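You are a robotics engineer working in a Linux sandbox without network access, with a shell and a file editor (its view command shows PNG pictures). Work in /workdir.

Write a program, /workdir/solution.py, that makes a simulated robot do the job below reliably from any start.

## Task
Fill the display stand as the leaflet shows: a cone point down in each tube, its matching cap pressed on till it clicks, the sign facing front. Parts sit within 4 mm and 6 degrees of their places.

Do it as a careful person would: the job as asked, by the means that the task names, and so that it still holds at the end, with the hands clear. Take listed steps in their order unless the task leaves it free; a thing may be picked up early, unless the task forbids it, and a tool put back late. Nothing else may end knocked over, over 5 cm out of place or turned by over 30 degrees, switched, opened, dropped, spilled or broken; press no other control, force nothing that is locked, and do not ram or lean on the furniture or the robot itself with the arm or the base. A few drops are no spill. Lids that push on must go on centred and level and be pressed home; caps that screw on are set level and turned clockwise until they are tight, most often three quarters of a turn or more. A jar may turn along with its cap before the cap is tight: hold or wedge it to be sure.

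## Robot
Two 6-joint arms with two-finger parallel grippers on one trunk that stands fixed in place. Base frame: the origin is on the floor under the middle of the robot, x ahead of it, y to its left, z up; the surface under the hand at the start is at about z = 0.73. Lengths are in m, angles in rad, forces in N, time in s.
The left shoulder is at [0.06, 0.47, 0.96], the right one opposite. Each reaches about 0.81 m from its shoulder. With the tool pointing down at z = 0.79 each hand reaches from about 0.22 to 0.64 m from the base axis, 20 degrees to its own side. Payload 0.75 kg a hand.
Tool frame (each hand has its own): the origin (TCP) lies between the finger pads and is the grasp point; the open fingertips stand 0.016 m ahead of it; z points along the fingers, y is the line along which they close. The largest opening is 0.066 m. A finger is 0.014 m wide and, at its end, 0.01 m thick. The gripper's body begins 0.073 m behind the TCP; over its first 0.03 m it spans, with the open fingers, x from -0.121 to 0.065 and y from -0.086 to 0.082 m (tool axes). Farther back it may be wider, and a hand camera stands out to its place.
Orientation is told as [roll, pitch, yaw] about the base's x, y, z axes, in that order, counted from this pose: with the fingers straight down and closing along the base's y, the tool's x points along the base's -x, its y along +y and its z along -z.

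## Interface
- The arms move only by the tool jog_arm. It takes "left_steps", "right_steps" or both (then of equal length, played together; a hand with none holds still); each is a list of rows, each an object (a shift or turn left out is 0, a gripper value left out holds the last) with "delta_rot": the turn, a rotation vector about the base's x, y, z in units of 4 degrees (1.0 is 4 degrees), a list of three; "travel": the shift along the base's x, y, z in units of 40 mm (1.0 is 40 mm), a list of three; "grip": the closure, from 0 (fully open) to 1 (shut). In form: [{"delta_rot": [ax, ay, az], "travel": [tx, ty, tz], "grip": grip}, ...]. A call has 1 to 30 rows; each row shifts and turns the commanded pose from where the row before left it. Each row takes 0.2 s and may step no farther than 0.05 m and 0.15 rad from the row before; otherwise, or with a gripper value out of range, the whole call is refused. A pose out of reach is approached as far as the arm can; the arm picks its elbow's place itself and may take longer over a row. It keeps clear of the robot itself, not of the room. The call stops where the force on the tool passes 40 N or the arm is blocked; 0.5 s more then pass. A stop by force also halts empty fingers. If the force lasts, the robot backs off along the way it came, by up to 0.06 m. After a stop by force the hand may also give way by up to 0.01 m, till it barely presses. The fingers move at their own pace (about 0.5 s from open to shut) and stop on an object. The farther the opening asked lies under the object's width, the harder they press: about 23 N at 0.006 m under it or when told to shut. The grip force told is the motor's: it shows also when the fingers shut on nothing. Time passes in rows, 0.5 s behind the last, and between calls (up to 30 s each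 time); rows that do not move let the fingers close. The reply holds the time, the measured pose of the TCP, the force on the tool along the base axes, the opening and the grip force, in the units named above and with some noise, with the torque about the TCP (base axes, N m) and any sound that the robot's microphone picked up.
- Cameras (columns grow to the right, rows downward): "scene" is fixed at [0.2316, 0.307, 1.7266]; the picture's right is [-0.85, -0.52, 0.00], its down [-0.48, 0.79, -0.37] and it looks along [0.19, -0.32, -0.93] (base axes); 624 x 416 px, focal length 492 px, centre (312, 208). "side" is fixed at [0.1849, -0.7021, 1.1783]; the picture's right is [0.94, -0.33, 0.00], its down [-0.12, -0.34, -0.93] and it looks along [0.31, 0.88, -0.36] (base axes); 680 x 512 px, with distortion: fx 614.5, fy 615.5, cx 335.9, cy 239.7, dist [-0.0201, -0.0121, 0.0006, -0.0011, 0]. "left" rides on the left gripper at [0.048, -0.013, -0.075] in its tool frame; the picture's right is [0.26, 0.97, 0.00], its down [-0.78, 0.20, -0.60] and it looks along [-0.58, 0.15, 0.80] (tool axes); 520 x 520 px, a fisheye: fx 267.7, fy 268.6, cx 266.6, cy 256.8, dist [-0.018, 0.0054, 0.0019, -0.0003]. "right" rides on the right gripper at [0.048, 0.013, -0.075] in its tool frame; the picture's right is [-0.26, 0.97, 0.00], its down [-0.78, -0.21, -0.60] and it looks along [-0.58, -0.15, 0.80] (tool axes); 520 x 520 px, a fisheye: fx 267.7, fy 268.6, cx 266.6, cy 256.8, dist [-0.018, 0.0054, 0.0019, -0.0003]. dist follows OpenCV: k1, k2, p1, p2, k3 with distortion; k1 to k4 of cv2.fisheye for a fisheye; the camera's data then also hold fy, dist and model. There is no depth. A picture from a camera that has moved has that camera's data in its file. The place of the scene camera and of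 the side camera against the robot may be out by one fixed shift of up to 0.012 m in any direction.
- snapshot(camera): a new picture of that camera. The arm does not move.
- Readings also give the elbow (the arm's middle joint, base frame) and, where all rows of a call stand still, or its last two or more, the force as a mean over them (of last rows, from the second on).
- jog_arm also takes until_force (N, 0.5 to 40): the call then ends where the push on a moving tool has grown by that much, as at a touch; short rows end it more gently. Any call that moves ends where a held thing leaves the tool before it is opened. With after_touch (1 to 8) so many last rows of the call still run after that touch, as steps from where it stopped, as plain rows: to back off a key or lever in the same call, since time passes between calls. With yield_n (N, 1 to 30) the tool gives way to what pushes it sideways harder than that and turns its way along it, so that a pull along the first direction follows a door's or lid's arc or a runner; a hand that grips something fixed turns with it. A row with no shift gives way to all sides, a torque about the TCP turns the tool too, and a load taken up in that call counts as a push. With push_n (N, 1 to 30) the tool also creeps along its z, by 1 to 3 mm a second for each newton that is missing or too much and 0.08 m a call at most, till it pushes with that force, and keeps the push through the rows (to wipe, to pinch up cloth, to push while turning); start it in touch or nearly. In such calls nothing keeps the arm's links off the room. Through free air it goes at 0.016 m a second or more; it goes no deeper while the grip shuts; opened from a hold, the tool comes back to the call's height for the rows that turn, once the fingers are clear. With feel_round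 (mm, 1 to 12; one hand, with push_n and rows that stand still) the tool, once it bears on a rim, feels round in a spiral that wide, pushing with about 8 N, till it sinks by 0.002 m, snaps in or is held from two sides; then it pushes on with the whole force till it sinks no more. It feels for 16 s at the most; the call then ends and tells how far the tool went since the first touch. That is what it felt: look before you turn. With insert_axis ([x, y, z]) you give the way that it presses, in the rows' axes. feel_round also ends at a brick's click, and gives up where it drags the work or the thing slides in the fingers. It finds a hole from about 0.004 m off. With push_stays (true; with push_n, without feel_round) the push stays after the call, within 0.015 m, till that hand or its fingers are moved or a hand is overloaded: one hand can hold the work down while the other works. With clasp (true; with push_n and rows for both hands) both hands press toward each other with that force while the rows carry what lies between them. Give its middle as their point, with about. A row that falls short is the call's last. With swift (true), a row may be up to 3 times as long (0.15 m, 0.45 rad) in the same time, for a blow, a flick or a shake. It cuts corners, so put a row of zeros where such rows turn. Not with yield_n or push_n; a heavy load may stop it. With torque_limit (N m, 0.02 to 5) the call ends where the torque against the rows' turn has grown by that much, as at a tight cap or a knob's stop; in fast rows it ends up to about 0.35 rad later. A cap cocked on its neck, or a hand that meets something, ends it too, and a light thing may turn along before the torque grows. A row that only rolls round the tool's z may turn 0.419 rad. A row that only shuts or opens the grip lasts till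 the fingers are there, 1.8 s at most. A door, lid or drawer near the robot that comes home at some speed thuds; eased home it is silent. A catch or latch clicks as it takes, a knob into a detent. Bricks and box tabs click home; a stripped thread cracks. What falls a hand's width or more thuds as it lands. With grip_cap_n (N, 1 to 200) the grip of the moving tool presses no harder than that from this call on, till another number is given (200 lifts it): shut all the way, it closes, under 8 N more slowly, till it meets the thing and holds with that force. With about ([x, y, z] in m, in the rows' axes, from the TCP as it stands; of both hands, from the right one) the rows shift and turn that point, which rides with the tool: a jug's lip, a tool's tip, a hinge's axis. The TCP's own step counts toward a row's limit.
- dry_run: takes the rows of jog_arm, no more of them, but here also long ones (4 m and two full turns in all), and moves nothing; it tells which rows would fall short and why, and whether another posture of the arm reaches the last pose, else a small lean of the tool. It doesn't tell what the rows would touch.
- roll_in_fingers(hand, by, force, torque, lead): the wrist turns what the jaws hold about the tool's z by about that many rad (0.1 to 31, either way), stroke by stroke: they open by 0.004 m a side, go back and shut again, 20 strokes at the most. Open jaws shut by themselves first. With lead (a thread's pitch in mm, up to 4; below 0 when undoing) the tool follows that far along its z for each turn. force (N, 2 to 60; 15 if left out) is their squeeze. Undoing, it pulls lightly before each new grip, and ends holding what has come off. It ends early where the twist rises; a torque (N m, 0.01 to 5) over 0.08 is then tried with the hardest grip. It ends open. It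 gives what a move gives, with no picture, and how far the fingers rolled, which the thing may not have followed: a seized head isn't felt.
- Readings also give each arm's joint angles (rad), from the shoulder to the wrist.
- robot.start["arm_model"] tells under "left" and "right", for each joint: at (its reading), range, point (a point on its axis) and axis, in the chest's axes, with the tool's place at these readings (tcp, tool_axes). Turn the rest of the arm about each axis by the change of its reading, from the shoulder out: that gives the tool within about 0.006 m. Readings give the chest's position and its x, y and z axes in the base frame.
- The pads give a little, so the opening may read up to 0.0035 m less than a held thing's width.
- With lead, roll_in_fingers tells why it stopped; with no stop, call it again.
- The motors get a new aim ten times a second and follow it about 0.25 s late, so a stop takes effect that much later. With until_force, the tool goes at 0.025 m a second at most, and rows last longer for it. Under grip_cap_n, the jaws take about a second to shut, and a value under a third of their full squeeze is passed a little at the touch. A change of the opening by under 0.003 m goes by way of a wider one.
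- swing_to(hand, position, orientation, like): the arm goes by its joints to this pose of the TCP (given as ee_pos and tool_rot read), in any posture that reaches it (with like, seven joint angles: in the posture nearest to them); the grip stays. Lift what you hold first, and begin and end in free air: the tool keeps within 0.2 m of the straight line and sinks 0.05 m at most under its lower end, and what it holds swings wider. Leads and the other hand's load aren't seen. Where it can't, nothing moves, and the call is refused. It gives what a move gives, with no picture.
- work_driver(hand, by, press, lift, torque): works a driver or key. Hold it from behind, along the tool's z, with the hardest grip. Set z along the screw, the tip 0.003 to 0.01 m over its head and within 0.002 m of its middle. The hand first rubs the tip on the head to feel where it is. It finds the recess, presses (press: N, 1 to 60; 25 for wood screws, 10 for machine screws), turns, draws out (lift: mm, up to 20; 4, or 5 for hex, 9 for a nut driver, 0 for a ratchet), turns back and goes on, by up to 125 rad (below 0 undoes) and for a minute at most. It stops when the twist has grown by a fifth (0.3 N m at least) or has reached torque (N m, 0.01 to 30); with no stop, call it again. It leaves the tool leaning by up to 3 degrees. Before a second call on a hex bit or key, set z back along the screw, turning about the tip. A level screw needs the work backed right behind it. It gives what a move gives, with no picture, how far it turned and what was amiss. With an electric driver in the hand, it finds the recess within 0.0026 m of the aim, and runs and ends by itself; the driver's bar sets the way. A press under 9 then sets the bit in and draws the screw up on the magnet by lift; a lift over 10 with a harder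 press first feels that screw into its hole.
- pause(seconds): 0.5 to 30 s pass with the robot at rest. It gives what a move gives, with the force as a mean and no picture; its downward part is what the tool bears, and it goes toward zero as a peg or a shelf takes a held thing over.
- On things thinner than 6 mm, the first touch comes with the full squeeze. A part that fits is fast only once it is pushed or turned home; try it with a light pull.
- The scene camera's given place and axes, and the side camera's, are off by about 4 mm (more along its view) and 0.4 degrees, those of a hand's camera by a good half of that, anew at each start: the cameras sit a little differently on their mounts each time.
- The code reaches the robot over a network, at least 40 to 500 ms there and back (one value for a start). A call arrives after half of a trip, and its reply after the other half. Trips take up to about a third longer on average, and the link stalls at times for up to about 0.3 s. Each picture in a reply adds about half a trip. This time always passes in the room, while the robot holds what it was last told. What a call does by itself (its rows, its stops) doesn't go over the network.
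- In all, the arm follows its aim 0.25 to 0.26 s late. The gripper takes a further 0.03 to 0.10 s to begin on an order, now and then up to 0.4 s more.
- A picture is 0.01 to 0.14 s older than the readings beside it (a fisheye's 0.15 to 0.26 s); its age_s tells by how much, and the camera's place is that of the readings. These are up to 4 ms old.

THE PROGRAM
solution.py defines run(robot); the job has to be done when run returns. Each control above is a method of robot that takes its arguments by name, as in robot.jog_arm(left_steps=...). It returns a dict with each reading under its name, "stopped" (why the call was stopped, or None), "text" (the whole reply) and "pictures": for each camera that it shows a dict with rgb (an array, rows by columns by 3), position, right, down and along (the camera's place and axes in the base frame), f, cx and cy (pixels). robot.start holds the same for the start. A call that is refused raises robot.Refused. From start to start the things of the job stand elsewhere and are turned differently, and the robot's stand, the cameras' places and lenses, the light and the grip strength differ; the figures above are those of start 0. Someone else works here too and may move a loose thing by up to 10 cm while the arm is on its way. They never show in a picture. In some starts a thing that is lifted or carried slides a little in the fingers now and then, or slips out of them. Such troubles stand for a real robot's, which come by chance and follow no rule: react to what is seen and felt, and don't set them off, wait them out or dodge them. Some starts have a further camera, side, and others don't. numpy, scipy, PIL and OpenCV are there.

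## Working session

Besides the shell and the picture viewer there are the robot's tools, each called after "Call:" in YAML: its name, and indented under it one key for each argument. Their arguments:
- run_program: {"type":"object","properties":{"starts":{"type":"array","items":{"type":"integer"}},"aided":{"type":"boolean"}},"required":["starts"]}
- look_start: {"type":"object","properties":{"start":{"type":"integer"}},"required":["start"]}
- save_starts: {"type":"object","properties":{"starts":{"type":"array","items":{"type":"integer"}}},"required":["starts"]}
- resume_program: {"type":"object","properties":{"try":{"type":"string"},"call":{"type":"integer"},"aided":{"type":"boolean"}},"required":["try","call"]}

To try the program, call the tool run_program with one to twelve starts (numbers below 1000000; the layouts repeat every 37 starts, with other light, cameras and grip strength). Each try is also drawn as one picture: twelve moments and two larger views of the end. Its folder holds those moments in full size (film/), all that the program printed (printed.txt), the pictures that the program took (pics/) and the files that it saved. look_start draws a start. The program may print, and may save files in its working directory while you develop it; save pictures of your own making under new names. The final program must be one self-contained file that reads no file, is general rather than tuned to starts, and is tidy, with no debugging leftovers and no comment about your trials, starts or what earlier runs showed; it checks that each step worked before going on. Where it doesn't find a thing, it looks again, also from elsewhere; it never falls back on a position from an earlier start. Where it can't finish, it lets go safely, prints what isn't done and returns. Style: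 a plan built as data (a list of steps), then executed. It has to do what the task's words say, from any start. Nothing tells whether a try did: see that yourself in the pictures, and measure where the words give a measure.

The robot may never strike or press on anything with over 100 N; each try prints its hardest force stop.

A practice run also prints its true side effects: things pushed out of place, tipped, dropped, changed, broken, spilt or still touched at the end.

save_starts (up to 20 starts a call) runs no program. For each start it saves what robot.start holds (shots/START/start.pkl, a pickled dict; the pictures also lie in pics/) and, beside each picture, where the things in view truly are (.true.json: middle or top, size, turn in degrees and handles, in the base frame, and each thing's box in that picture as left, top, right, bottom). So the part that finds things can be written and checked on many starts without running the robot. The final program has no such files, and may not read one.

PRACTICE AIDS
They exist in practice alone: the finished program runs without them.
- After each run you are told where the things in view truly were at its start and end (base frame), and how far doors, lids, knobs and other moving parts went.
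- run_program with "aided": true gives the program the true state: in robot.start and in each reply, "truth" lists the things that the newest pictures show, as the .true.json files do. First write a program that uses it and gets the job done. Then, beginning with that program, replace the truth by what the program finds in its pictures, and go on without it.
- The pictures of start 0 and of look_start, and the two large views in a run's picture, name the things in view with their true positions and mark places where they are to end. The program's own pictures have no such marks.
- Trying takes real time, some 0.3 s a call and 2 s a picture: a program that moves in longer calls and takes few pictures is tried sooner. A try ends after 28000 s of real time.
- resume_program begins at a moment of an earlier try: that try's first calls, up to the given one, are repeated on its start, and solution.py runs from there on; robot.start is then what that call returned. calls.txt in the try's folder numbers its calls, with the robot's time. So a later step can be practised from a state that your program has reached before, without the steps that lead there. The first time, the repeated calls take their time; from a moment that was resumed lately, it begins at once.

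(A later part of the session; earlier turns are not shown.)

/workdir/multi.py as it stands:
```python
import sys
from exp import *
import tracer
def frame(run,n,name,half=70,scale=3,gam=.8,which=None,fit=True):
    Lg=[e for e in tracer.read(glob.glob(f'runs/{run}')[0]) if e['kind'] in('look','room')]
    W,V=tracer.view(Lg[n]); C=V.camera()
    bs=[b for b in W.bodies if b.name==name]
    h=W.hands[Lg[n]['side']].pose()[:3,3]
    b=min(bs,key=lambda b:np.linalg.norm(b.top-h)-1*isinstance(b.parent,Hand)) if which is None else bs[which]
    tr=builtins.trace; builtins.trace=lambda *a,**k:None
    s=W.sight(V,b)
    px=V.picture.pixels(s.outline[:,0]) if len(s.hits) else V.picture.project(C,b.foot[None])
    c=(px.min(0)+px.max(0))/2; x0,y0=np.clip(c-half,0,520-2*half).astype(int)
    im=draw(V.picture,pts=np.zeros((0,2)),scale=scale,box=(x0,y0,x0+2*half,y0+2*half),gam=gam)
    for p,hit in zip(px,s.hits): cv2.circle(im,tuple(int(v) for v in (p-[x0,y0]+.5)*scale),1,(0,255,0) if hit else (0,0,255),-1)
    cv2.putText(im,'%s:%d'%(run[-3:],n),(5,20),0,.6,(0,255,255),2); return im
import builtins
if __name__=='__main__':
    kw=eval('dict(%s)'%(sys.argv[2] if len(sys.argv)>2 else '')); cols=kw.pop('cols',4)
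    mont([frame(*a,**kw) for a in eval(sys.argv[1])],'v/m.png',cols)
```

View /workdir/v/m.png

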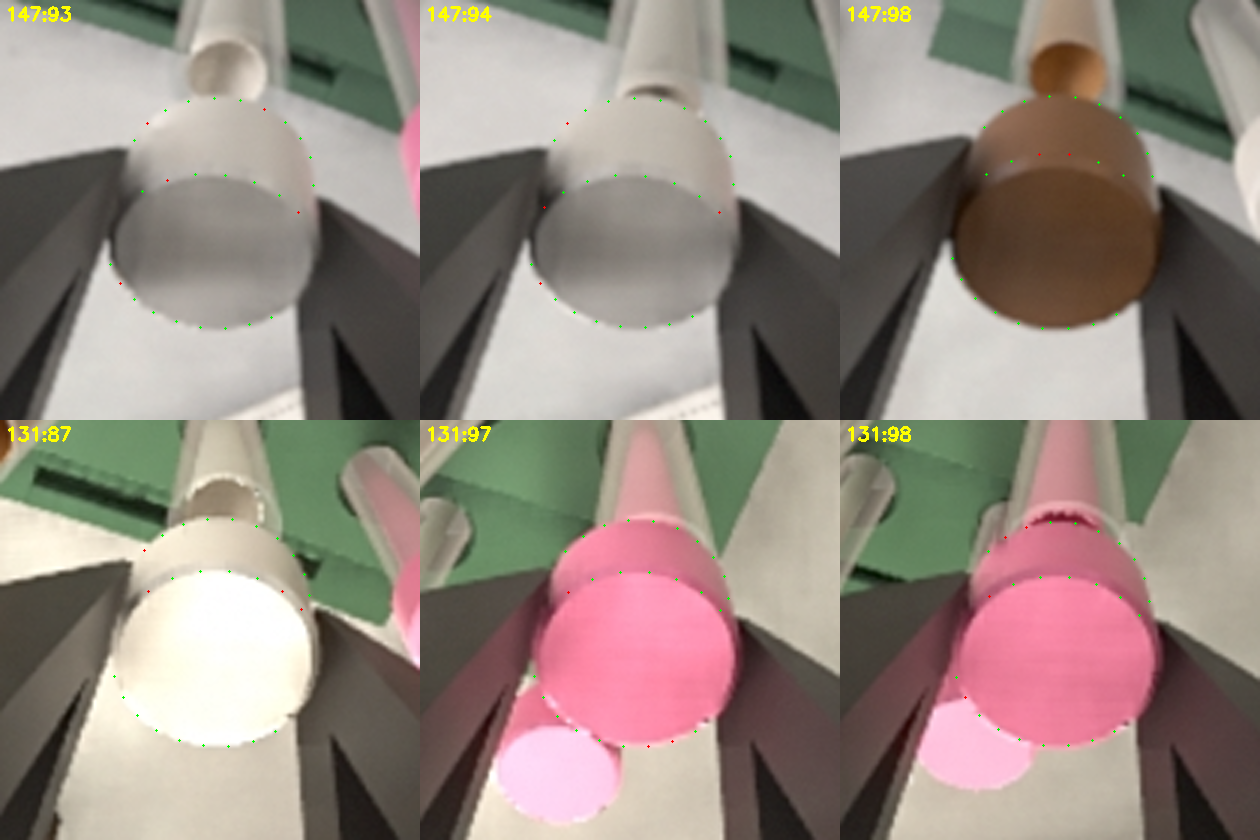

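Call:
run_program:
  starts: [121,132,134,149,150,151,152,153,154,156,157,159]

```text
start 121: the program ran to its end; ended at 920 s after 397 calls; force stops 0; side effects: none; picture: runs/021_start121/film.png
truly, at the start (base frame, m): display stand middle [0.365, 0.074, 0.758], turned -3.0 degrees; clear tube middle [0.5, 0.149, 0.795], turned -94.0 degrees; brown cone middle [0.421, -0.072, 0.792], turned -78.0 degrees; clear tube middle [0.497, 0.103, 0.795], turned -94.0 degrees; white cone middle [0.333, -0.09, 0.792], turned -78.0 degrees; clear tube middle [0.494, 0.057, 0.795], turned -94.0 degrees; pink cone middle [0.377, -0.081, 0.792], turned -78.0 degrees; clear tube middle [0.546, 0.146, 0.795], turned -94.0 degrees; brown cone middle [0.429, -0.109, 0.792], turned -78.0 degrees; clear tube middle [0.543, 0.1, 0.795], turned -94.0 degrees; white cone middle [0.341, -0.128, 0.792], turned -78.0 degrees; clear tube middle [0.54, 0.054, 0.795], turned -94.0 degrees; pink cone middle [0.385, -0.118, 0.792], turned -78.0 degrees; sign middle [0.503, -0.299, 0.757], turned -75.0 degrees; brown cap middle [0.236, 0.057, 0.738], turned -88.0 degrees; white cap middle [0.415, 0.257, 0.738], turned -78.0 degrees
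truly, at the end (base frame, m): display stand middle [0.366, 0.074, 0.758], turned -2.0 degrees; clear tube middle [0.411, 0.06, 0.797], turned -97.0 degrees; brown cone middle [0.321, 0.11, 0.817], turned -90.0 degrees; clear tube middle [0.365, 0.062, 0.797], turned -98.0 degrees; white cone middle [0.365, 0.06, 0.797], turned -108.0 degrees; clear tube middle [0.413, 0.109, 0.816], turned -98.0 degrees; pink cone middle [0.412, 0.06, 0.796], turned -95.0 degrees; clear tube middle [0.319, 0.064, 0.797], turned -98.0 degrees; brown cone middle [0.319, 0.063, 0.797], turned -67.0 degrees; clear tube middle [0.366, 0.11, 0.816], turned -122.0 degrees; white cone middle [0.367, 0.109, 0.816], turned -93.0 degrees; clear tube middle [0.32, 0.111, 0.816], turned -61.0 degrees; pink cone middle [0.413, 0.109, 0.816], turned -74.0 degrees; sign middle [0.365, 0.026, 0.757], turned -2.0 degrees; brown cap middle [0.319, 0.064, 0.853], turned 162.0 degrees; white cap middle [0.365, 0.062, 0.853], turned -92.0 degrees
done

start 132: the program ran to its end; ended at 843 s after 390 calls; force stops 0; side effects: none; picture: runs/021_start132/film.png
truly, at the start (base frame, m): display stand middle [0.504, 0.03, 0.758], turned 89.0 degrees; clear tube middle [0.564, 0.294, 0.795], turned -104.0 degrees; brown cone middle [0.411, -0.151, 0.792], turned -111.0 degrees; clear tube middle [0.553, 0.25, 0.795], turned -104.0 degrees; white cone middle [0.327, -0.119, 0.792], turned -111.0 degrees; clear tube middle [0.542, 0.205, 0.795], turned -104.0 degrees; pink cone middle [0.369, -0.135, 0.792], turned -111.0 degrees; clear tube middle [0.609, 0.283, 0.795], turned -104.0 degrees; brown cone middle [0.397, -0.187, 0.792], turned -111.0 degrees; clear tube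 middle [0.598, 0.239, 0.795], turned -104.0 degrees; white cone middle [0.313, -0.154, 0.792], turned -111.0 degrees; clear tube middle [0.587, 0.194, 0.795], turned -104.0 degrees; pink cone middle [0.355, -0.17, 0.792], turned -111.0 degrees; sign middle [0.523, -0.241, 0.757], turned -108.0 degrees; brown cap middle [0.327, 0.173, 0.738], turned -128.0 degrees; white cap middle [0.467, 0.229, 0.738], turned -98.0 degrees
truly, at the end (base frame, m): display stand middle [0.504, 0.03, 0.758], turned 89.0 degrees; clear tube middle [0.469, 0.077, 0.816], turned -139.0 degrees; brown cone middle [0.468, -0.016, 0.816], turned -128.0 degrees; clear tube middle [0.517, 0.076, 0.797], turned -176.0 degrees; white cone middle [0.515, 0.028, 0.797], turned -42.0 degrees; clear tube middle [0.514, -0.016, 0.797], turned -137.0 degrees; pink cone middle [0.517, 0.076, 0.796], turned 4.0 degrees; clear tube middle [0.467, 0.031, 0.816], turned -140.0 degrees; brown cone middle [0.513, -0.015, 0.797], turned -170.0 degrees; clear tube middle [0.466, -0.016, 0.816], turned -164.0 degrees; white cone middle [0.467, 0.03, 0.816], turned -84.0 degrees; clear tube middle [0.516, 0.029, 0.797], turned -152.0 degrees; pink cone middle [0.47, 0.078, 0.816], turned -166.0 degrees; sign middle [0.552, 0.028, 0.757], turned 89.0 degrees; brown cap middle [0.466, -0.016, 0.873], turned 153.0 degrees; white cap middle [0.516, 0.029, 0.853], turned -153.0 degrees
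stand a tube in hole 1: the tube catches on the rim
done

start 134: the program ran to its end; ended at 535 s after 215 calls; force stops 0; side effects: display tube is still touched; picture: runs/021_start134/film.png
truly, at the start (base frame, m): display stand middle [0.558, -0.013, 0.758], turned -87.0 degrees; clear tube middle [0.619, 0.212, 0.795], turned -76.0 degrees; brown cone middle [0.573, -0.152, 0.792], turned -85.0 degrees; clear tube middle [0.63, 0.167, 0.795], turned -76.0 degrees; white cone middle [0.483, -0.16, 0.792], turned -85.0 degrees; clear tube middle [0.642, 0.123, 0.795], turned -76.0 degrees; pink cone middle [0.528, -0.156, 0.792], turned -85.0 degrees; clear tube middle [0.663, 0.223, 0.795], turned -76.0 degrees; brown cone middle [0.576, -0.19, 0.792], turned -85.0 degrees; clear tube middle [0.675, 0.179, 0.795], turned -76.0 degrees; white cone middle [0.486, -0.198, 0.792], turned -85.0 degrees; clear tube middle [0.686, 0.134, 0.795], turned -76.0 degrees; pink cone middle [0.531, -0.194, 0.792], turned -85.0 degrees; sign middle [0.555, -0.302, 0.757], turned -54.0 degrees; brown cap middle [0.504, 0.12, 0.738], turned -122.0 degrees; white cap middle [0.622, 0.308, 0.738], turned -101.0 degrees
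truly, at the end (base frame, m): display stand middle [0.557, -0.013, 0.758], turned -87.0 degrees; clear tube middle [0.548, -0.059, 0.797], turned -63.0 degrees; brown cone middle [0.573, -0.152, 0.792], turned -85.0 degrees; clear tube middle [0.545, -0.013, 0.797], turned -74.0 degrees; white cone middle [0.483, -0.16, 0.792], turned -85.0 degrees; clear tube middle [0.593, -0.01, 0.817], turned -39.0 degrees; pink cone middle [0.528, -0.156, 0.792], turned -85.0 degrees; clear tube middle [0.543, 0.032, 0.797], turned -85.0 degrees; brown cone middle [0.576, -0.19, 0.792], turned -85.0 degrees; clear tube middle [0.596, -0.056, 0.817], turned -159.0 degrees; white cone middle [0.486, -0.198, 0.792], turned -85.0 degrees; clear tube middle [0.202, 0.477, 1.065], turned -145.0 degrees; pink cone middle [0.531, -0.194, 0.792], turned -85.0 degrees; sign middle [0.555, -0.302, 0.757], turned -54.0 degrees; brown cap middle [0.504, 0.12, 0.738], turned -122.0 degrees; white cap middle [0.622, 0.308, 0.738], turned -101.0 degrees
stand a tube in hole 4: the tube catches on the rim
stand a tube in hole 4: the tube catches on the rim
stand a tube in hole 4: the tube catches on the rim
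stand a tube in hole 4: the tube catches on the rim
stand a tube in hole 4: the arm fell short
set down what is still held: there is no room to set the tube down
set down what is still held: there is no room to set the tube down
set down what is still held: there is no room to set the tube down
set down what is still held: there is no room to set the tube down
set down what is still held: there is no room to set the tube down
not done: stand a tube in hole 4; tell the cones' colours; put a brown cone in tube 1; put a white cone in tube 2; put a pink cone in tube 3; put a brown cone in tube 4; put a white cone in tube 5; put a pink cone in tube 6; press a pink cap on tube 3; press a white cap on tube 2; press a brown cap on tube 1; press a pink cap on tube 6; press a white cap on tube 5; press a brown cap on tube 4; tell the sign's front; stand the sign in its slot; set down what is still held

start 149: the program ran to its end; ended at 777 s after 377 calls; force stops 0; side effects: none; picture: runs/021_start149/film.png
truly, at the start (base frame, m): display stand middle [0.381, 0.033, 0.758], turned 172.0 degrees; clear tube middle [0.438, 0.315, 0.795], turned -81.0 degrees; brown cone middle [0.577, -0.128, 0.792], turned -97.0 degrees; clear tube middle [0.445, 0.269, 0.795], turned -81.0 degrees; white cone middle [0.488, -0.116, 0.792], turned -97.0 degrees; clear tube middle [0.452, 0.224, 0.795], turned -81.0 degrees; pink cone middle [0.532, -0.122, 0.792], turned -97.0 degrees; clear tube middle [0.484, 0.321, 0.795], turned -81.0 degrees; brown cone middle [0.572, -0.166, 0.792], turned -97.0 degrees; clear tube middle [0.491, 0.276, 0.795], turned -81.0 degrees; white cone middle [0.483, -0.154, 0.792], turned -97.0 degrees; clear tube middle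 [0.497, 0.23, 0.795], turned -81.0 degrees; pink cone middle [0.527, -0.16, 0.792], turned -97.0 degrees; sign middle [0.504, -0.279, 0.757], turned -114.0 degrees; brown cap middle [0.307, 0.135, 0.738], turned -66.0 degrees; white cap middle [0.264, 0.235, 0.738], turned -90.0 degrees
truly, at the end (base frame, m): display stand middle [0.379, 0.035, 0.758], turned 173.0 degrees; clear tube middle [0.426, 0.041, 0.797], turned -89.0 degrees; brown cone middle [0.42, -0.005, 0.816], turned -73.0 degrees; clear tube middle [0.38, 0.047, 0.797], turned -100.0 degrees; white cone middle [0.374, -0.001, 0.817], turned -79.0 degrees; clear tube middle [0.334, 0.052, 0.797], turned -102.0 degrees; pink cone middle [0.327, 0.004, 0.817], turned -83.0 degrees; clear tube middle [0.375, 0.0, 0.816], turned -102.0 degrees; brown cone middle [0.427, 0.042, 0.797], turned -122.0 degrees; clear tube middle [0.329, 0.005, 0.816], turned -115.0 degrees; white cone middle [0.379, 0.048, 0.796], turned -77.0 degrees; clear tube middle [0.42, -0.006, 0.816], turned -79.0 degrees; pink cone middle [0.334, 0.053, 0.796], turned -66.0 degrees; sign middle [0.384, 0.083, 0.757], turned 173.0 degrees; brown cap middle [0.426, 0.041, 0.853], turned -13.0 degrees; white cap middle [0.38, 0.047, 0.853], turned -109.0 degrees
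done

start 150: the program ran to its end; ended at 839 s after 381 calls; force stops 0; side effects: none; picture: runs/021_start150/film.png
truly, at the start (base frame, m): display stand middle [0.544, 0.002, 0.758], turned -89.0 degrees; clear tube middle [0.552, 0.284, 0.795], turned -86.0 degrees; brown cone middle [0.618, -0.122, 0.792], turned -88.0 degrees; clear tube middle [0.555, 0.239, 0.795], turned -86.0 degrees; white cone middle [0.528, -0.126, 0.792], turned -88.0 degrees; clear tube middle [0.559, 0.193, 0.795], turned -86.0 degrees; pink cone middle [0.573, -0.124, 0.792], turned -88.0 degrees; clear tube middle [0.598, 0.288, 0.795], turned -86.0 degrees; brown cone middle [0.62, -0.16, 0.792], turned -88.0 degrees; clear tube middle [0.601, 0.242, 0.795], turned -86.0 degrees; white cone middle [0.53, -0.164, 0.792], turned -88.0 degrees; clear tube middle [0.605, 0.196, 0.795], turned -86.0 degrees; pink cone middle [0.575, -0.162, 0.792], turned -88.0 degrees; sign middle [0.435, -0.271, 0.757], turned -60.0 degrees; brown cap middle [0.377, 0.056, 0.738], turned -24.0 degrees; white cap middle [0.486, 0.317, 0.738], turned -67.0 degrees
truly, at the end (base frame, m): display stand middle [0.544, 0.002, 0.758], turned -90.0 degrees; clear tube middle [0.532, 0.048, 0.797], turned -79.0 degrees; brown cone middle [0.58, 0.049, 0.816], turned -138.0 degrees; clear tube middle [0.579, -0.043, 0.816], turned -173.0 degrees; white cone middle [0.579, 0.002, 0.816], turned -14.0 degrees; clear tube middle [0.531, -0.044, 0.797], turned -160.0 degrees; pink cone middle [0.578, -0.043, 0.817], turned -52.0 degrees; clear tube middle [0.579, 0.049, 0.816], turned -150.0 degrees; brown cone middle [0.531, 0.048, 0.796], turned -113.0 degrees; clear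 tube middle [0.58, 0.003, 0.816], turned -162.0 degrees; white cone middle [0.53, 0.001, 0.797], turned -114.0 degrees; clear tube middle [0.531, 0.002, 0.797], turned -137.0 degrees; pink cone middle [0.532, -0.044, 0.796], turned -115.0 degrees; sign middle [0.495, 0.003, 0.757], turned -90.0 degrees; brown cap middle [0.532, 0.048, 0.853], turned -42.0 degrees; white cap middle [0.531, 0.002, 0.853], turned -156.0 degrees
stand a tube in hole 4: the tube rack is not where it was
press a pink cap on tube 3: the pink cap is not where it was
done

start 151: the program ran to its end; ended at 790 s after 379 calls; force stops 0; side effects: none; picture: runs/021_start151/film.png
truly, at the start (base frame, m): display stand middle [0.343, 0.14, 0.758], turned -57.0 degrees; clear tube middle [0.518, 0.302, 0.795], turned -92.0 degrees; brown cone middle [0.384, -0.03, 0.792], turned -73.0 degrees; clear tube middle [0.517, 0.256, 0.795], turned -92.0 degrees; white cone middle [0.298, -0.055, 0.792], turned -73.0 degrees; clear tube middle [0.515, 0.21, 0.795], turned -92.0 degrees; pink cone middle [0.341, -0.042, 0.792], turned -73.0 degrees; clear tube middle [0.564, 0.3, 0.795], turned -92.0 degrees; brown cone middle [0.395, -0.066, 0.792], turned -73.0 degrees; clear tube middle [0.563, 0.254, 0.795], turned -92.0 degrees; white cone middle [0.309, -0.092, 0.792], turned -73.0 degrees; clear tube middle [0.561, 0.208, 0.795], turned -92.0 degrees; pink cone middle [0.352, -0.079, 0.792], turned -73.0 degrees; sign middle [0.509, -0.208, 0.757], turned -55.0 degrees; brown cap middle [0.312, 0.274, 0.738], turned -90.0 degrees; white cap middle [0.368, 0.402, 0.738], turned -114.0 degrees
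truly, at the end (base frame, m): display stand middle [0.343, 0.14, 0.758], turned -57.0 degrees; clear tube middle [0.358, 0.095, 0.797], turned -93.0 degrees; brown cone middle [0.309, 0.172, 0.796], turned -37.0 degrees; clear tube middle [0.334, 0.134, 0.797], turned -93.0 degrees; white cone middle [0.332, 0.135, 0.797], turned -63.0 degrees; clear tube middle [0.308, 0.172, 0.797], turned -105.0 degrees; pink cone middle [0.357, 0.096, 0.797], turned -57.0 degrees; clear tube middle [0.399, 0.122, 0.816], turned -93.0 degrees; brown cone middle [0.346, 0.2, 0.817], turned -9.0 degrees; clear tube middle [0.373, 0.161, 0.816], turned -92.0 degrees; white cone middle [0.373, 0.16, 0.816], turned -26.0 degrees; clear tube middle [0.348, 0.199, 0.816], turned -105.0 degrees; pink cone middle [0.399, 0.123, 0.816], turned -21.0 degrees; sign middle [0.302, 0.115, 0.757], turned -57.0 degrees; brown cap middle [0.348, 0.199, 0.873], turned 118.0 degrees; white cap middle [0.334, 0.134, 0.853], turned 165.0 degrees
done

start 152: the program ran to its end; ended at 269 s after 122 calls; force stops 0; side effects: none; picture: runs/021_start152/film.png
truly, at the start (base frame, m): display stand middle [0.418, -0.018, 0.758], turned -71.0 degrees; clear tube middle [0.535, 0.223, 0.795], turned -101.0 degrees; brown cone middle [0.54, -0.17, 0.792], turned -89.0 degrees; clear tube middle [0.527, 0.178, 0.795], turned -101.0 degrees; white cone middle [0.45, -0.173, 0.792], turned -89.0 degrees; clear tube middle [0.518, 0.132, 0.795], turned -101.0 degrees; pink cone middle [0.495, -0.171, 0.792], turned -89.0 degrees; clear tube middle [0.581, 0.214, 0.795], turned -101.0 degrees; brown cone middle [0.541, -0.208, 0.792], turned -89.0 degrees; clear tube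 middle [0.572, 0.169, 0.795], turned -101.0 degrees; white cone middle [0.451, -0.211, 0.792], turned -89.0 degrees; clear tube middle [0.563, 0.124, 0.795], turned -101.0 degrees; pink cone middle [0.496, -0.209, 0.792], turned -89.0 degrees; sign middle [0.356, -0.216, 0.757], turned -116.0 degrees; brown cap middle [0.446, 0.113, 0.738], turned -70.0 degrees; white cap middle [0.45, 0.287, 0.738], turned -97.0 degrees
truly, at the end (base frame, m): display stand middle [0.418, -0.018, 0.758], turned -72.0 degrees; clear tube middle [0.422, -0.065, 0.797], turned -98.0 degrees; brown cone middle [0.54, -0.17, 0.792], turned -89.0 degrees; clear tube middle [0.407, -0.022, 0.797], turned -106.0 degrees; white cone middle [0.45, -0.173, 0.792], turned -89.0 degrees; clear tube middle [0.393, 0.022, 0.797], turned -118.0 degrees; pink cone middle [0.495, -0.171, 0.792], turned -89.0 degrees; clear tube middle [0.468, -0.05, 0.817], turned -96.0 degrees; brown cone middle [0.541, -0.208, 0.792], turned -89.0 degrees; clear tube middle [0.571, 0.169, 0.795], turned -101.0 degrees; white cone middle [0.451, -0.211, 0.792], turned -89.0 degrees; clear tube middle [0.562, 0.124, 0.795], turned -101.0 degrees; pink cone middle [0.496, -0.209, 0.792], turned -89.0 degrees; sign middle [0.356, -0.216, 0.757], turned -116.0 degrees; brown cap middle [0.446, 0.113, 0.738], turned -70.0 degrees; white cap middle [0.45, 0.287, 0.738], turned -97.0 degrees
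stand a tube in hole 5: the tube rack is not where it was
stand a tube in hole 5: the tube rack is not where it was
stand a tube in hole 5: the tube rack is not where it was
stand a tube in hole 5: the tube rack is not where it was
stand a tube in hole 5: the tube rack is not where it was
not done: stand a tube in hole 5; stand a tube in hole 4; tell the cones' colours; put a brown cone in tube 1; put a white cone in tube 2; put a pink cone in tube 3; put a brown cone in tube 4; put a white cone in tube 5; put a pink cone in tube 6; press a pink cap on tube 3; press a white cap on tube 2; press a brown cap on tube 1; press a pink cap on tube 6; press a white cap on tube 5; press a brown cap on tube 4; tell the sign's front; stand the sign in its slot

start 153: the program ran to its end; ended at 740 s after 359 calls; force stops 0; side effects: none; picture: runs/021_start153/film.png
truly, at the start (base frame, m): display stand middle [0.399, 0.091, 0.758], turned -171.0 degrees; clear tube middle [0.485, 0.353, 0.795], turned -94.0 degrees; brown cone middle [0.522, -0.081, 0.792], turned -67.0 degrees; clear tube middle [0.482, 0.307, 0.795], turned -94.0 degrees; white cone middle [0.439, -0.116, 0.792], turned -67.0 degrees; clear tube middle [0.479, 0.261, 0.795], turned -94.0 degrees; pink cone middle [0.48, -0.098, 0.792], turned -67.0 degrees; clear tube middle [0.531, 0.35, 0.795], turned -94.0 degrees; brown cone middle [0.536, -0.116, 0.792], turned -67.0 degrees; clear tube middle [0.528, 0.304, 0.795], turned -94.0 degrees; white cone middle [0.453, -0.151, 0.792], turned -67.0 degrees; clear tube middle [0.525, 0.258, 0.795], turned -94.0 degrees; pink cone middle [0.495, -0.133, 0.792], turned -67.0 degrees; sign middle [0.405, -0.307, 0.757],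 turned -110.0 degrees; brown cap middle [0.229, 0.168, 0.738], turned -93.0 degrees; white cap middle [0.426, 0.196, 0.738], turned 126.0 degrees
truly, at the end (base frame, m): display stand middle [0.399, 0.091, 0.758], turned -171.0 degrees; clear tube middle [0.404, 0.056, 0.816], turned -85.0 degrees; brown cone middle [0.448, 0.063, 0.816], turned -84.0 degrees; clear tube middle [0.359, 0.048, 0.816], turned -111.0 degrees; white cone middle [0.395, 0.103, 0.796], turned 32.0 degrees; clear tube middle [0.449, 0.063, 0.816], turned -87.0 degrees; pink cone middle [0.351, 0.095, 0.797], turned 7.0 degrees; clear tube middle [0.442, 0.11, 0.797], turned -87.0 degrees; brown cone middle [0.443, 0.111, 0.796], turned -114.0 degrees; clear tube middle [0.396, 0.103, 0.797], turned -87.0 degrees; white cone middle [0.404, 0.054, 0.817], turned -33.0 degrees; clear tube middle [0.351, 0.096, 0.797], turned -112.0 degrees; pink cone middle [0.359, 0.046, 0.817], turned -40.0 degrees; sign middle [0.391, 0.139, 0.757], turned -171.0 degrees; brown cap middle [0.449, 0.063, 0.873], turned 0.0 degrees; white cap middle [0.404, 0.056, 0.873], turned 123.0 degrees
done

start 154: the program ran to its end; ended at 726 s after 370 calls; force stops 0; side effects: none; picture: runs/021_start154/film.png
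truly, at the start (base frame, m): display stand middle [0.427, 0.131, 0.758], turned -87.0 degrees; clear tube middle [0.56, 0.333, 0.795], turned -77.0 degrees; brown cone middle [0.487, -0.032, 0.792], turned -98.0 degrees; clear tube middle [0.571, 0.289, 0.795], turned -77.0 degrees; white cone middle [0.397, -0.02, 0.792], turned -98.0 degrees; clear tube middle [0.581, 0.244, 0.795], turned -77.0 degrees; pink cone middle [0.442, -0.026, 0.792], turned -98.0 degrees; clear tube middle [0.605, 0.344, 0.795], turned -77.0 degrees; brown cone middle [0.481, -0.07, 0.792], turned -98.0 degrees; clear tube middle [0.615, 0.299, 0.795], turned -77.0 degrees; white cone middle [0.392, -0.057, 0.792], turned -98.0 degrees; clear tube middle [0.626, 0.254, 0.795], turned -77.0 degrees; pink cone middle [0.437, -0.064, 0.792], turned -98.0 degrees; sign middle [0.584, -0.182, 0.757], turned -128.0 degrees; brown cap middle [0.395, 0.256, 0.738], turned -118.0 degrees; white cap middle [0.379, 0.325, 0.738], turned -91.0 degrees
truly, at the end (base frame, m): display stand middle [0.426, 0.132, 0.758], turned -86.0 degrees; clear tube middle [0.418, 0.085, 0.797], turned -85.0 degrees; brown cone middle [0.411, 0.177, 0.796], turned -78.0 degrees; clear tube middle [0.415, 0.131, 0.797], turned -86.0 degrees; white cone middle [0.415, 0.131, 0.796], turned -74.0 degrees; clear tube middle [0.411, 0.177, 0.797], turned -99.0 degrees; pink cone middle [0.417, 0.084, 0.796], turned -88.0 degrees; clear tube middle [0.465, 0.088, 0.816], turned -86.0 degrees; brown cone middle [0.46, 0.182, 0.817], turned 56.0 degrees; clear tube middle [0.462, 0.134, 0.816], turned -85.0 degrees; white cone middle [0.461, 0.133, 0.816], turned -48.0 degrees; clear tube middle [0.46, 0.18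, 0.816], turned -76.0 degrees; pink cone middle [0.464, 0.088, 0.816], turned -82.0 degrees; sign middle [0.377, 0.129, 0.757], turned -86.0 degrees; brown cap middle [0.411, 0.177, 0.853], turned -36.0 degrees; white cap middle [0.462, 0.134, 0.873], turned -105.0 degrees
done

start 156: the program ran to its end; ended at 702 s after 363 calls; force stops 0; side effects: none; picture: runs/021_start156/film.png
truly, at the start (base frame, m): display stand middle [0.416, -0.028, 0.758], turned -20.0 degrees; clear tube middle [0.515, 0.286, 0.795], turned -112.0 degrees; brown cone middle [0.403, -0.165, 0.792], turned -87.0 degrees; clear tube middle [0.497, 0.244, 0.795], turned -112.0 degrees; white cone middle [0.313, -0.171, 0.792], turned -87.0 degrees; clear tube middle [0.48, 0.201, 0.795], turned -112.0 degrees; pink cone middle [0.358, -0.168, 0.792], turned -87.0 degrees; clear tube middle [0.557, 0.268, 0.795], turned -112.0 degrees; brown cone middle [0.405, -0.203, 0.792], turned -87.0 degrees; clear tube middle [0.54, 0.226, 0.795], turned -112.0 degrees; white cone middle [0.316, -0.209, 0.792], turned -87.0 degrees; clear tube middle [0.522, 0.183, 0.795], turned -112.0 degrees; pink cone middle [0.36, -0.206, 0.792], turned -87.0 degrees; sign middle [0.437, -0.308, 0.757], turned -97.0 degrees; brown cap middle [0.326, 0.106, 0.738], turned -97.0 degrees; white cap middle [0.377, 0.282, 0.738], turned -104.0 degrees
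truly, at the end (base frame, m): display stand middle [0.416, -0.028, 0.758], turned -20.0 degrees; clear tube middle [0.455, -0.055, 0.797], turned -104.0 degrees; brown cone middle [0.384, 0.022, 0.816], turned -62.0 degrees; clear tube middle [0.369, -0.024, 0.797], turned -103.0 degrees; white cone middle [0.41, -0.039, 0.797], turned -105.0 degrees; clear tube middle [0.385, 0.022, 0.816], turned -129.0 degrees; pink cone middle [0.47, -0.008, 0.817], turned -46.0 degrees; clear tube middle [0.412, -0.04, 0.797], turned -116.0 degrees; brown cone middle [0.369, -0.023, 0.796], turned -106.0 degrees; clear tube middle [0.471, -0.009, 0.816], turned -116.0 degrees; white cone middle [0.426, 0.008, 0.817], turned -35.0 degrees; clear tube middle [0.428, 0.006, 0.816], turned -129.0 degrees; pink cone middle [0.455, -0.054, 0.796], turned -92.0 degrees; sign middle [0.4, -0.073, 0.757], turned -20.0 degrees; brown cap middle [0.369, -0.024, 0.853], turned -81.0 degrees; white cap middle [0.412, -0.04, 0.853], turned -65.0 degrees
done

start 157: the program ran to its end; ended at 684 s after 371 calls; force stops 0; side effects: none; picture: runs/021_start157/film.png
truly, at the start (base frame, m): display stand middle [0.352, 0.023, 0.758], turned -122.0 degrees; clear tube middle [0.473, 0.271, 0.795], turned -62.0 degrees; brown cone middle [0.48, -0.178, 0.792], turned -90.0 degrees; clear tube middle [0.495, 0.231, 0.795], turned -62.0 degrees; white cone middle [0.39, -0.178, 0.792], turned -90.0 degrees; clear tube middle [0.516, 0.19, 0.795], turned -62.0 degrees; pink cone middle [0.435, -0.178, 0.792], turned -90.0 degrees; clear tube middle [0.514, 0.293, 0.795], turned -62.0 degrees; brown cone middle [0.481, -0.216, 0.792], turned -90.0 degrees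; clear tube middle [0.535, 0.252, 0.795], turned -62.0 degrees; white cone middle [0.391, -0.216, 0.792], turned -90.0 degrees; clear tube middle [0.557, 0.212, 0.795], turned -62.0 degrees; pink cone middle [0.436, -0.216, 0.792], turned -90.0 degrees; sign middle [0.282, -0.181, 0.757], turned -88.0 degrees; brown cap middle [0.305, 0.152, 0.738], turned -59.0 degrees; white cap middle [0.399, 0.305, 0.738], turned -79.0 degrees
truly, at the end (base frame, m): display stand middle [0.35, 0.026, 0.758], turned -123.0 degrees; clear tube middle [0.315, -0.007, 0.797], turned -109.0 degrees; brown cone middle [0.363, 0.07, 0.796], turned -116.0 degrees; clear tube middle [0.356, -0.032, 0.816], turned -106.0 degrees; white cone middle [0.341, 0.033, 0.796], turned -99.0 degrees; clear tube middle [0.38, 0.007, 0.816], turned -98.0 degrees; pink cone middle [0.316, -0.007, 0.797], turned -87.0 degrees; clear tube middle [0.34, 0.032, 0.797], turned -75.0 degrees; brown cone middle [0.405, 0.044, 0.816], turned -25.0 degrees; clear tube middle [0.364, 0.071, 0.797], turned -87.0 degrees; white cone middle [0.381, 0.006, 0.816], turned -70.0 degrees; clear tube middle [0.404, 0.045, 0.816], turned -79.0 degrees; pink cone middle [0.356, -0.031, 0.816], turned -43.0 degrees; sign middle [0.309, 0.053, 0.757], turned -123.0 degrees; brown cap middle [0.364, 0.071, 0.853], turned -109.0 degrees; white cap middle [0.34, 0.032, 0.853], turned -132.0 degrees
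done

start 159: the program ran to its end; ended at 897 s after 438 calls; force stops 0; side effects: none; picture: runs/021_start159/film.png
truly, at the start (base frame, m): display stand middle [0.345, 0.0, 0.758], turned -89.0 degrees; clear tube middle [0.463, 0.281, 0.795], turned -101.0 degrees; brown cone middle [0.489, -0.143, 0.792], turned -100.0 degrees; clear tube middle [0.454, 0.236, 0.795], turned -101.0 degrees; white cone middle [0.401, -0.127, 0.792], turned -100.0 degrees; clear tube middle [0.446, 0.191, 0.795], turned -101.0 degrees; pink cone middle [0.445, -0.135, 0.792], turned -100.0 degrees; clear tube middle [0.508, 0.273, 0.795], turned -101.0 degrees; brown cone middle [0.482, -0.18, 0.792], turned -100.0 degrees; clear tube middle [0.499, 0.227, 0.795], turned -101.0 degrees; white cone middle [0.394, -0.164, 0.792], turned -100.0 degrees; clear tube middle [0.491, 0.182, 0.795], turned -101.0 degrees; pink cone middle [0.438, -0.172, 0.792], turned -100.0 degrees; sign middle [0.259, -0.211, 0.757], turned -58.0 degrees; brown cap middle [0.211, 0.083, 0.738], turned 59.0 degrees; white cap middle [0.257, 0.154, 0.738], turned -53.0 degrees
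truly, at the end (base frame, m): display stand middle [0.344, 0.002, 0.758], turned -89.0 degrees; clear tube middle [0.333, -0.044, 0.797], turned -113.0 degrees; brown cone middle [0.38, 0.05, 0.816], turned -62.0 degrees; clear tube middle [0.332, 0.002, 0.797], turned -113.0 degrees; white cone middle [0.38, 0.004, 0.816], turned -89.0 degrees; clear tube middle [0.331, 0.048, 0.797], turned -114.0 degrees; pink cone middle [0.381, -0.044, 0.816], turned -90.0 degrees; clear tube middle [0.381, -0.043, 0.816], turned -98.0 degrees; brown cone middle [0.33, 0.048, 0.797], turned -66.0 degrees; clear tube middle [0.38, 0.002, 0.816], turned -100.0 degrees; white cone middle [0.33, 0.002, 0.797], turned -85.0 degrees; clear tube middle [0.379, 0.049, 0.816], turned -113.0 degrees; pink cone middle [0.331, -0.045, 0.797], turned -85.0 degrees; sign middle [0.296, 0.0, 0.757], turned -89.0 degrees; brown cap middle [0.379, 0.049, 0.873], turned -175.0 degrees; white cap middle [0.332, 0.002, 0.853], turned -70.0 degrees
press a pink cap on tube 3: the pink cap is not where it was
press a pink cap on tube 3: the pink cap catches on the rim
done
```

```bash
cd /workdir; grep -n -m2 -B12 -A22 TROUBLE runs/021_start152/log.txt | cut -c1-140 | head -60;  grep -n -m1 -B8 TROUBLE runs/021_start150/log.txt | cut -c1-140
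```

```text
203-    tube rack 0.00(0.00)/0 s0.0 x -4.6 1.3 -0.0 -0.0 -0.0 -16.7
204-    tube 0.72(0.75)/58 s1.7 x 0.0 0.2 0.6 0.1 2.0 0.0
205-== stand a tube in hole 5 (t188)
206-fetch tube cost 0.18 left tilt 30 at [  0.   0. 103.] (t188)
207-   move l t190 miss -0.1 -0.1 -0.9 w33.2
208-   move l t193 miss 0.5 1.1 -0.2 w33.2
209-  look 26 left
210-    tube rack 0.62(0.52)/84 s0.9 x -4.7 1.5 -0.0 -0.0 -0.0 -15.1
211-    tube rack 0.64(0.54)/86 s0.6 x -4.9 1.9 -0.0 -0.0 -0.0 -13.5
212-    find tube rack 0.30*0.52/97 at [0.553 0.168]
213-    find tube rack 0.23*0.53/69 at [0.535 0.196]
214-    find tube rack 0.22*0.27/72 at [0.563 0.213]
215:TROUBLE the tube rack is not where it was (t193)
216-   move l t199 miss -1.1 1.3 3.6 w33.2
217-  look 27 room
218-    stand 0.94(0.97)/286 s1.6 x 5.5 -2.9 0.0 0.0 -0.0 -24.2
219-    cone rack 1.00(1.00)/145 s0.3 x 1.3 0.6 -0.0 0.0 0.0 23.7
220-    sign holder 0.98(0.99)/103 s0.5 x -5.5 -7.9 0.0 -0.0 -0.0 -18.2
221-    find tube rack 0.35*0.38/220 at [0.58 0.19]
222-    find tube rack 0.33*0.30/202 at [0.56  0.215]
223-  look 28 room
224-    stand 0.96(0.98)/189 s1.3 x 5.1 -2.8 0.0 0.0 -0.0 -24.2
225-    cone rack 0.54(0.62)/131 s3.4 x 1.1 1.2 -0.0 0.0 0.0 24.1
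226-    sign holder 0.90(0.94)/103 s2.9 x -5.2 -7.2 0.0 -0.0 -0.0 -19.3
227-    find tube rack 0.22*0.66/67 at [0.548 0.145]
228-   move l t205 miss -3.1 -1.8 -1.0 w66.0
229-  look 29 left
230-    find tube rack 0.43*0.74/177 at [0.553 0.17 ]
231-    find tube rack 0.29*0.49/167 at [0.578 0.19 ]
232-    find tube rack 0.25*0.26/158 at [0.563 0.202]
233-fetch tube cost 0.18 left tilt 30 at [  0.   0. 103.] (t205)
234-   move l t210 miss -0.4 -1.4 -1.7 w32.7
235-  look 30 left
236-    tube rack 0.65(0.54)/89 s1.5 x 0.8 -0.8 -0.0 -0.0 -0.0 -15.0
237-    tube rack 0.63(0.52)/91 s0.5 x 0.7 -0.8 0.0 -0.0 -0.0 -12.0
238-    find tube rack 0.31*0.50/98 at [0.555 0.171]
239-    find tube rack 0.23*0.54/70 at [0.537 0.196]
240-    find tube rack 0.21*0.21/76 at [0.565 0.213]
241:TROUBLE the tube rack is not where it was (t210)
242-   move l t216 miss -0.4 1.0 2.0 w32.7
243-  look 31 room
244-    stand 0.99(0.99)/273 s0.7 x 5.1 -3.2 0.0 0.0 -0.0 -25.5
245-    cone rack 0.99(0.99)/147 s0.3 x 1.2 -0.0 -0.0 0.0 0.0 22.6
246-    sign holder 0.98(0.99)/103 s0.3 x -5.2 -7.2 0.0 -0.0 -0.0 -19.5
247-    find tube rack 0.36*0.36/221 at [0.58 0.19]
248-    find tube rack 0.33*0.35/228 at [0.535 0.197]
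249-  look 32 room
250-    stand 0.96(0.98)/188 s0.8 x 5.1 -3.2 -0.0 0.0 -0.0 -25.5
251-    cone rack 0.37(0.43)/130 s2.4 x 1.5 -0.1 -0.0 0.0 0.0 21.5
252-    sign holder 0.96(0.98)/104 s1.2 x -5.1 -7.2 0.0 -0.0 -0.0 -19.2
253-    find tube rack 0.23*0.55/47 at [0.543 0.122]
254-   move l t223 miss -2.7 -1.1 -2.3 w65.6
255-  look 33 left
256-    find tube rack 0.44*0.73/179 at [0.553 0.17 ]
257-    find tube rack 0.29*0.46/166 at [0.578 0.19 ]
258-    find tube rack 0.26*0.36/156 at [0.573 0.205]
259-fetch tube cost 0.18 left tilt 30 at [  0.   0. 103.] (t223)
260-   move l t228 miss 1.6 -0.6 -2.4 w32.6
261-  look 34 left
262-    tube rack 0.63(0.54)/84 s1.1 x 0.8 -0.2 -0.0 -0.0 -0.0 -16.6
240-fetch tube cost 0.81 left tilt 40 at [  0.  -0. 103.] (t236)
241-   move l t241 miss 0.9 1.5 1.2 w33.0
242-  look 29 left
243-    tube rack 0.56(0.59)/41 s2.5 x -4.9 6.5 -0.0 -0.0 -0.0 -31.4
244-    tube rack 0.49(0.62)/71 s4.9 x -2.9 23.6 -0.0 -0.0 -0.0 -59.7
245-    find tube rack 0.23*0.42/90 at [0.61  0.254]
246-    find tube rack 0.20*0.30/85 at [0.688 0.247]
247-    find tube rack 0.20*0.43/47 at [0.585 0.252]
248:TROUBLE the tube rack is not where it was (t241)
```

```bash
cd /workdir; sed -n '/== stand a tube in hole 4/,$p' runs/021_start134/log.txt | grep -v "rack\|holder" | cut -c1-150 | head -90
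```

```text
== stand a tube in hole 4 (t270)
fetch tube cost 1.41 left tilt 50 at [  0.   0. 103.] (t270)
   move l t274 miss 0.6 0.6 -0.6 w32.8
  look 33 left
    stand 0.00(0.00)/0 s0.0 x 5.1 4.8 0.0 0.0 -0.0 -27.6
    tube 0.90(0.94)/60 s0.5 x -0.0 -0.1 0.1 -0.0 0.8 -0.0
   move l t278 miss 0.4 0.5 0.3 w32.8
   jaws 17.8 F 18.2
   move l t283 miss -1.8 0.5 -1.0 w17.8
   move l t286 miss -0.2 0.2 2.9 w17.8
  look 34 left
    stand 0.86(0.93)/37 s0.4 x 5.0 4.6 0.0 0.0 -0.0 -28.0
    tube 0.62(0.62)/69 s1.6 x 0.7 0.1 0.0 -14.0 6.6 0.0
   move l t290 miss 1.6 -0.4 2.8 w17.8
  look 35 left
    stand 0.98(0.99)/100 s0.5 x 4.9 4.7 0.0 0.0 -0.0 -27.6
    tube 0.77(0.77)/69 s1.6 x 1.1 0.1 -0.0 -11.9 13.4 -0.0
   move l t295 miss 2.4 -2.3 13.0 T w18.1
tube entered [ 4.  -4.5 26. ] mouth 27.8 inside 12.8 aside [-0.3  0.7  0. ] slant [-0.41  0.57  0.  ] (t295)
   move l t297 miss 0.2 -0.4 0.4 w18.1
  look 36 left
    stand 0.97(0.98)/99 s1.4 x 4.9 4.6 0.0 0.0 -0.0 -28.0
    tube 0.74(0.76)/69 s1.6 x 1.5 0.2 -0.0 -12.6 19.6 -0.0
    SWUNG [ 1.  0. -1. -1. 22.  2.] tube 0.86(0.85)/71 s1.4 x 0.8 0.2 0.1 2.0 21.7 0.0
    SWUNG [ 3.  0. -4. -2. 52.  1.] tube 0.90(0.90)/71 s1.3 x 0.3 0.1 0.1 1.9 -47.6 0.0
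   move l t301 miss 1.9 -1.2 12.4 T w18.1
tube entered [ 2.7 -2.8 25.4] mouth 27.8 inside 12.8 aside [-1.1  1.8  0. ] slant [-0.41  0.57  0.  ] (t301)
   move l t303 miss 0.3 0.6 0.8 w18.1
  look 37 left
    stand 0.96(0.98)/85 s0.3 x 4.8 4.6 0.0 0.0 -0.0 -27.9
    tube 0.68(0.68)/57 s1.0 x 0.2 0.1 0.1 2.2 -49.3 -0.0
    SWUNG [ 2.  0. -4. -0. 41.  1.] tube 0.77(0.77)/57 s1.5 x -0.1 -0.0 0.9 0.9 41.0 -0.0
    SWUNG [ 2.  0. -4. -1. 46.  0.] tube 0.79(0.79)/57 s1.8 x 0.2 0.0 0.9 0.6 -54.4 0.0
    SWUNG [-0.  0.  0. -1. -7.  2.] tube 0.90(0.90)/69 s2.4 x -0.5 0.1 0.1 2.2 93.0 -0.0
   move l t308 miss 3.2 -3.0 12.4 T w18.1
tube entered [ 4.  -4.9 25.3] mouth 27.8 inside 12.8 aside [ 0.5 -0.3  0. ] slant [-0.41  0.57  0.  ] (t308)
   move l t309 miss 0.5 -0.2 -0.1 w18.1
  look 38 left
    stand 0.98(0.99)/84 s1.5 x 4.8 4.6 0.0 0.0 -0.0 -26.8
    tube 0.63(0.63)/57 s1.1 x -0.5 0.1 0.1 2.4 94.9 0.0
    SWUNG [ 3. -0. -5. -0. 59. -0.] tube 0.70(0.70)/57 s1.6 x 0.3 -0.1 0.9 0.1 -41.1 -0.0
   move l t314 miss 2.0 -2.6 13.0 T w18.1
tube entered [ 3.1 -4.  26. ] mouth 27.8 inside 12.8 aside [-1.8  2.8  0. ] slant [-0.41  0.57  0.  ] (t314)
   move l t316 miss 0.4 -0.7 1.1 w18.1
  look 39 left
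    stand 0.93(0.96)/70 s1.8 x 4.8 4.6 0.0 0.0 -0.0 -25.9
    tube 0.60(0.60)/57 s1.5 x 0.2 -0.0 1.1 -1.0 -37.3 -0.0
    SWUNG [ 0.  0. -3.  1. 22. -1.] tube 0.68(0.68)/59 s2.0 x -0.1 0.1 1.5 -1.3 21.5 0.0
    SWUNG [ 2. -0. -6.  1. 62. -2.] tube 0.69(0.69)/58 s2.0 x 0.1 -0.1 1.4 -2.7 -37.5 -0.0
   move l t320 miss 2.7 -3.0 17.1 T w18.1
tube entered [ 3.8 -5.4 30.2] mouth 27.8 inside 12.8 aside [-1.3 -0.   0. ] slant [-0.41  0.57  0.  ] (t320)
   move l t322 miss -0.0 -1.3 -0.4 w18.1
  look 40 left
    stand 0.94(0.97)/53 s0.9 x 4.8 4.6 0.0 0.0 -0.0 -25.1
    tube 0.64(0.64)/58 s1.4 x 0.1 -0.0 1.4 -2.9 -34.7 -0.0
    SWUNG [ 2.  0. -5.  0. 51. -2.] tube 0.69(0.69)/54 s1.6 x -0.1 0.2 0.6 -1.6 -48.9 0.0
   move l t327 miss 2.8 -1.9 17.5 T w18.1
tube entered [ 4.8 -3.9 30.6] mouth 27.8 inside 12.8 aside [0.7 1.4 0. ] slant [-0.41  0.57  0.  ] (t327)
   move l t329 miss -0.7 -0.4 1.0 w18.1
  look 41 left
    stand 0.97(0.99)/36 s1.0 x 4.8 4.6 0.0 0.0 -0.0 -24.9
    tube 0.76(0.76)/54 s1.1 x -0.0 0.2 0.6 -0.7 -47.6 -0.0
   move l t334 miss 3.1 -3.0 16.6 T w18.1
tube entered [ 4.8 -5.7 29.8] mouth 27.8 inside 12.8 aside [ 1.2 -1.4  0. ] slant [-0.41  0.57  0.  ] (t334)
TROUBLE the tube catches on the rim (t334)
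   move l t336 miss -0.5 0.3 0.2 w18.1
fetch tube cost 0.65 left tilt 63 at [-2. -0. 99.] (t336)
   move l t339 miss 0.0 0.3 1.0 w18.1
  look 42 left
    stand 0.00(0.00)/0 s0.0 x 4.9 4.6 0.0 0.0 -0.0 -25.1
    tube 0.43(0.43)/54 s1.1 x 0.0 0.2 0.6 -0.1 -47.6 -0.0
    SWUNG [ 2.  0. -1.  0. 13. -0.] tube 0.73(0.73)/51 s2.7 x -0.4 0.3 -1.9 -0.3 12.8 0.0
   move l t343 miss 0.8 -0.1 1.5 w18.1
  look 43 left
    stand 0.78(0.89)/54 s0.9 x 4.9 4.5 0.0 0.0 -0.0 -24.7
    tube 0.76(0.76)/50 s0.5 x -0.6 0.3 -2.0 -0.6 10.1 0.0
   move l t348 miss 2.4 -2.2 15.3 T w18.1
tube entered [ 3.5 -4.3 28.4] mouth 27.8 inside 12.8 aside [-0.1  0.7  0. ] slant [-0.29  0.64  0.  ] (t348)
   move l t350 miss 0.3 -0.1 -1.8 w18.1
  look 44 left
    stand 0.85(0.93)/62 s0.9 x 4.9 4.4 0.0 0.0 -0.0 -24.4
    tube 0.66(0.66)/50 s0.7 x -0.9 0.3 -2.0 -0.7 8.8 0.0
    SWUNG [ 3. -0. -5.  2. 50. -3.] tube 0.83(0.83)/47 s1.6 x -0.7 0.0 -0.1 -3.6 49.8 0.0
   move l t354 miss 1.8 -1.3 15.6 T w17.9
tube entered [ 3.2 -3.2 28.6] mouth 27.8 inside 12.8 aside [-0.7  1.9  0. ] slant [-0.29  0.64  0.  ] (t354)
   move l t356 miss 0.0 0.1 -1.3 w17.9
  look 45 left
    stand 0.83(0.92)/48 s0.7 x 4.9 4.4 0.0 0.0 -0.0 -24.3
    tube 0.62(0.62)/47 s1.2 x -0.7 -0.1 -0.0 -1.4 51.4 0.0
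    SWUNG [ -1.   2.   1.  -4. -16.   9.] tube 0.76(0.76)/50 s2.4 x -0.1 0.6 0.4 10.3 -16.0 0.0
```

```bash
cd /workdir; python multi.py "[('021*152',26,'tube rack'),('021*152',24,'tube rack'),('021*150',29,'tube rack'),('020*118',22,'tube rack')]" "half=130,scale=3,cols=2"; cp v/m.png v/m1.png; python multi.py "[('021*134',n,'tube') for n in (34,35,36,37,38,39)]" "half=110,scale=2.5,cols=3"
```

```text
(no output)
```

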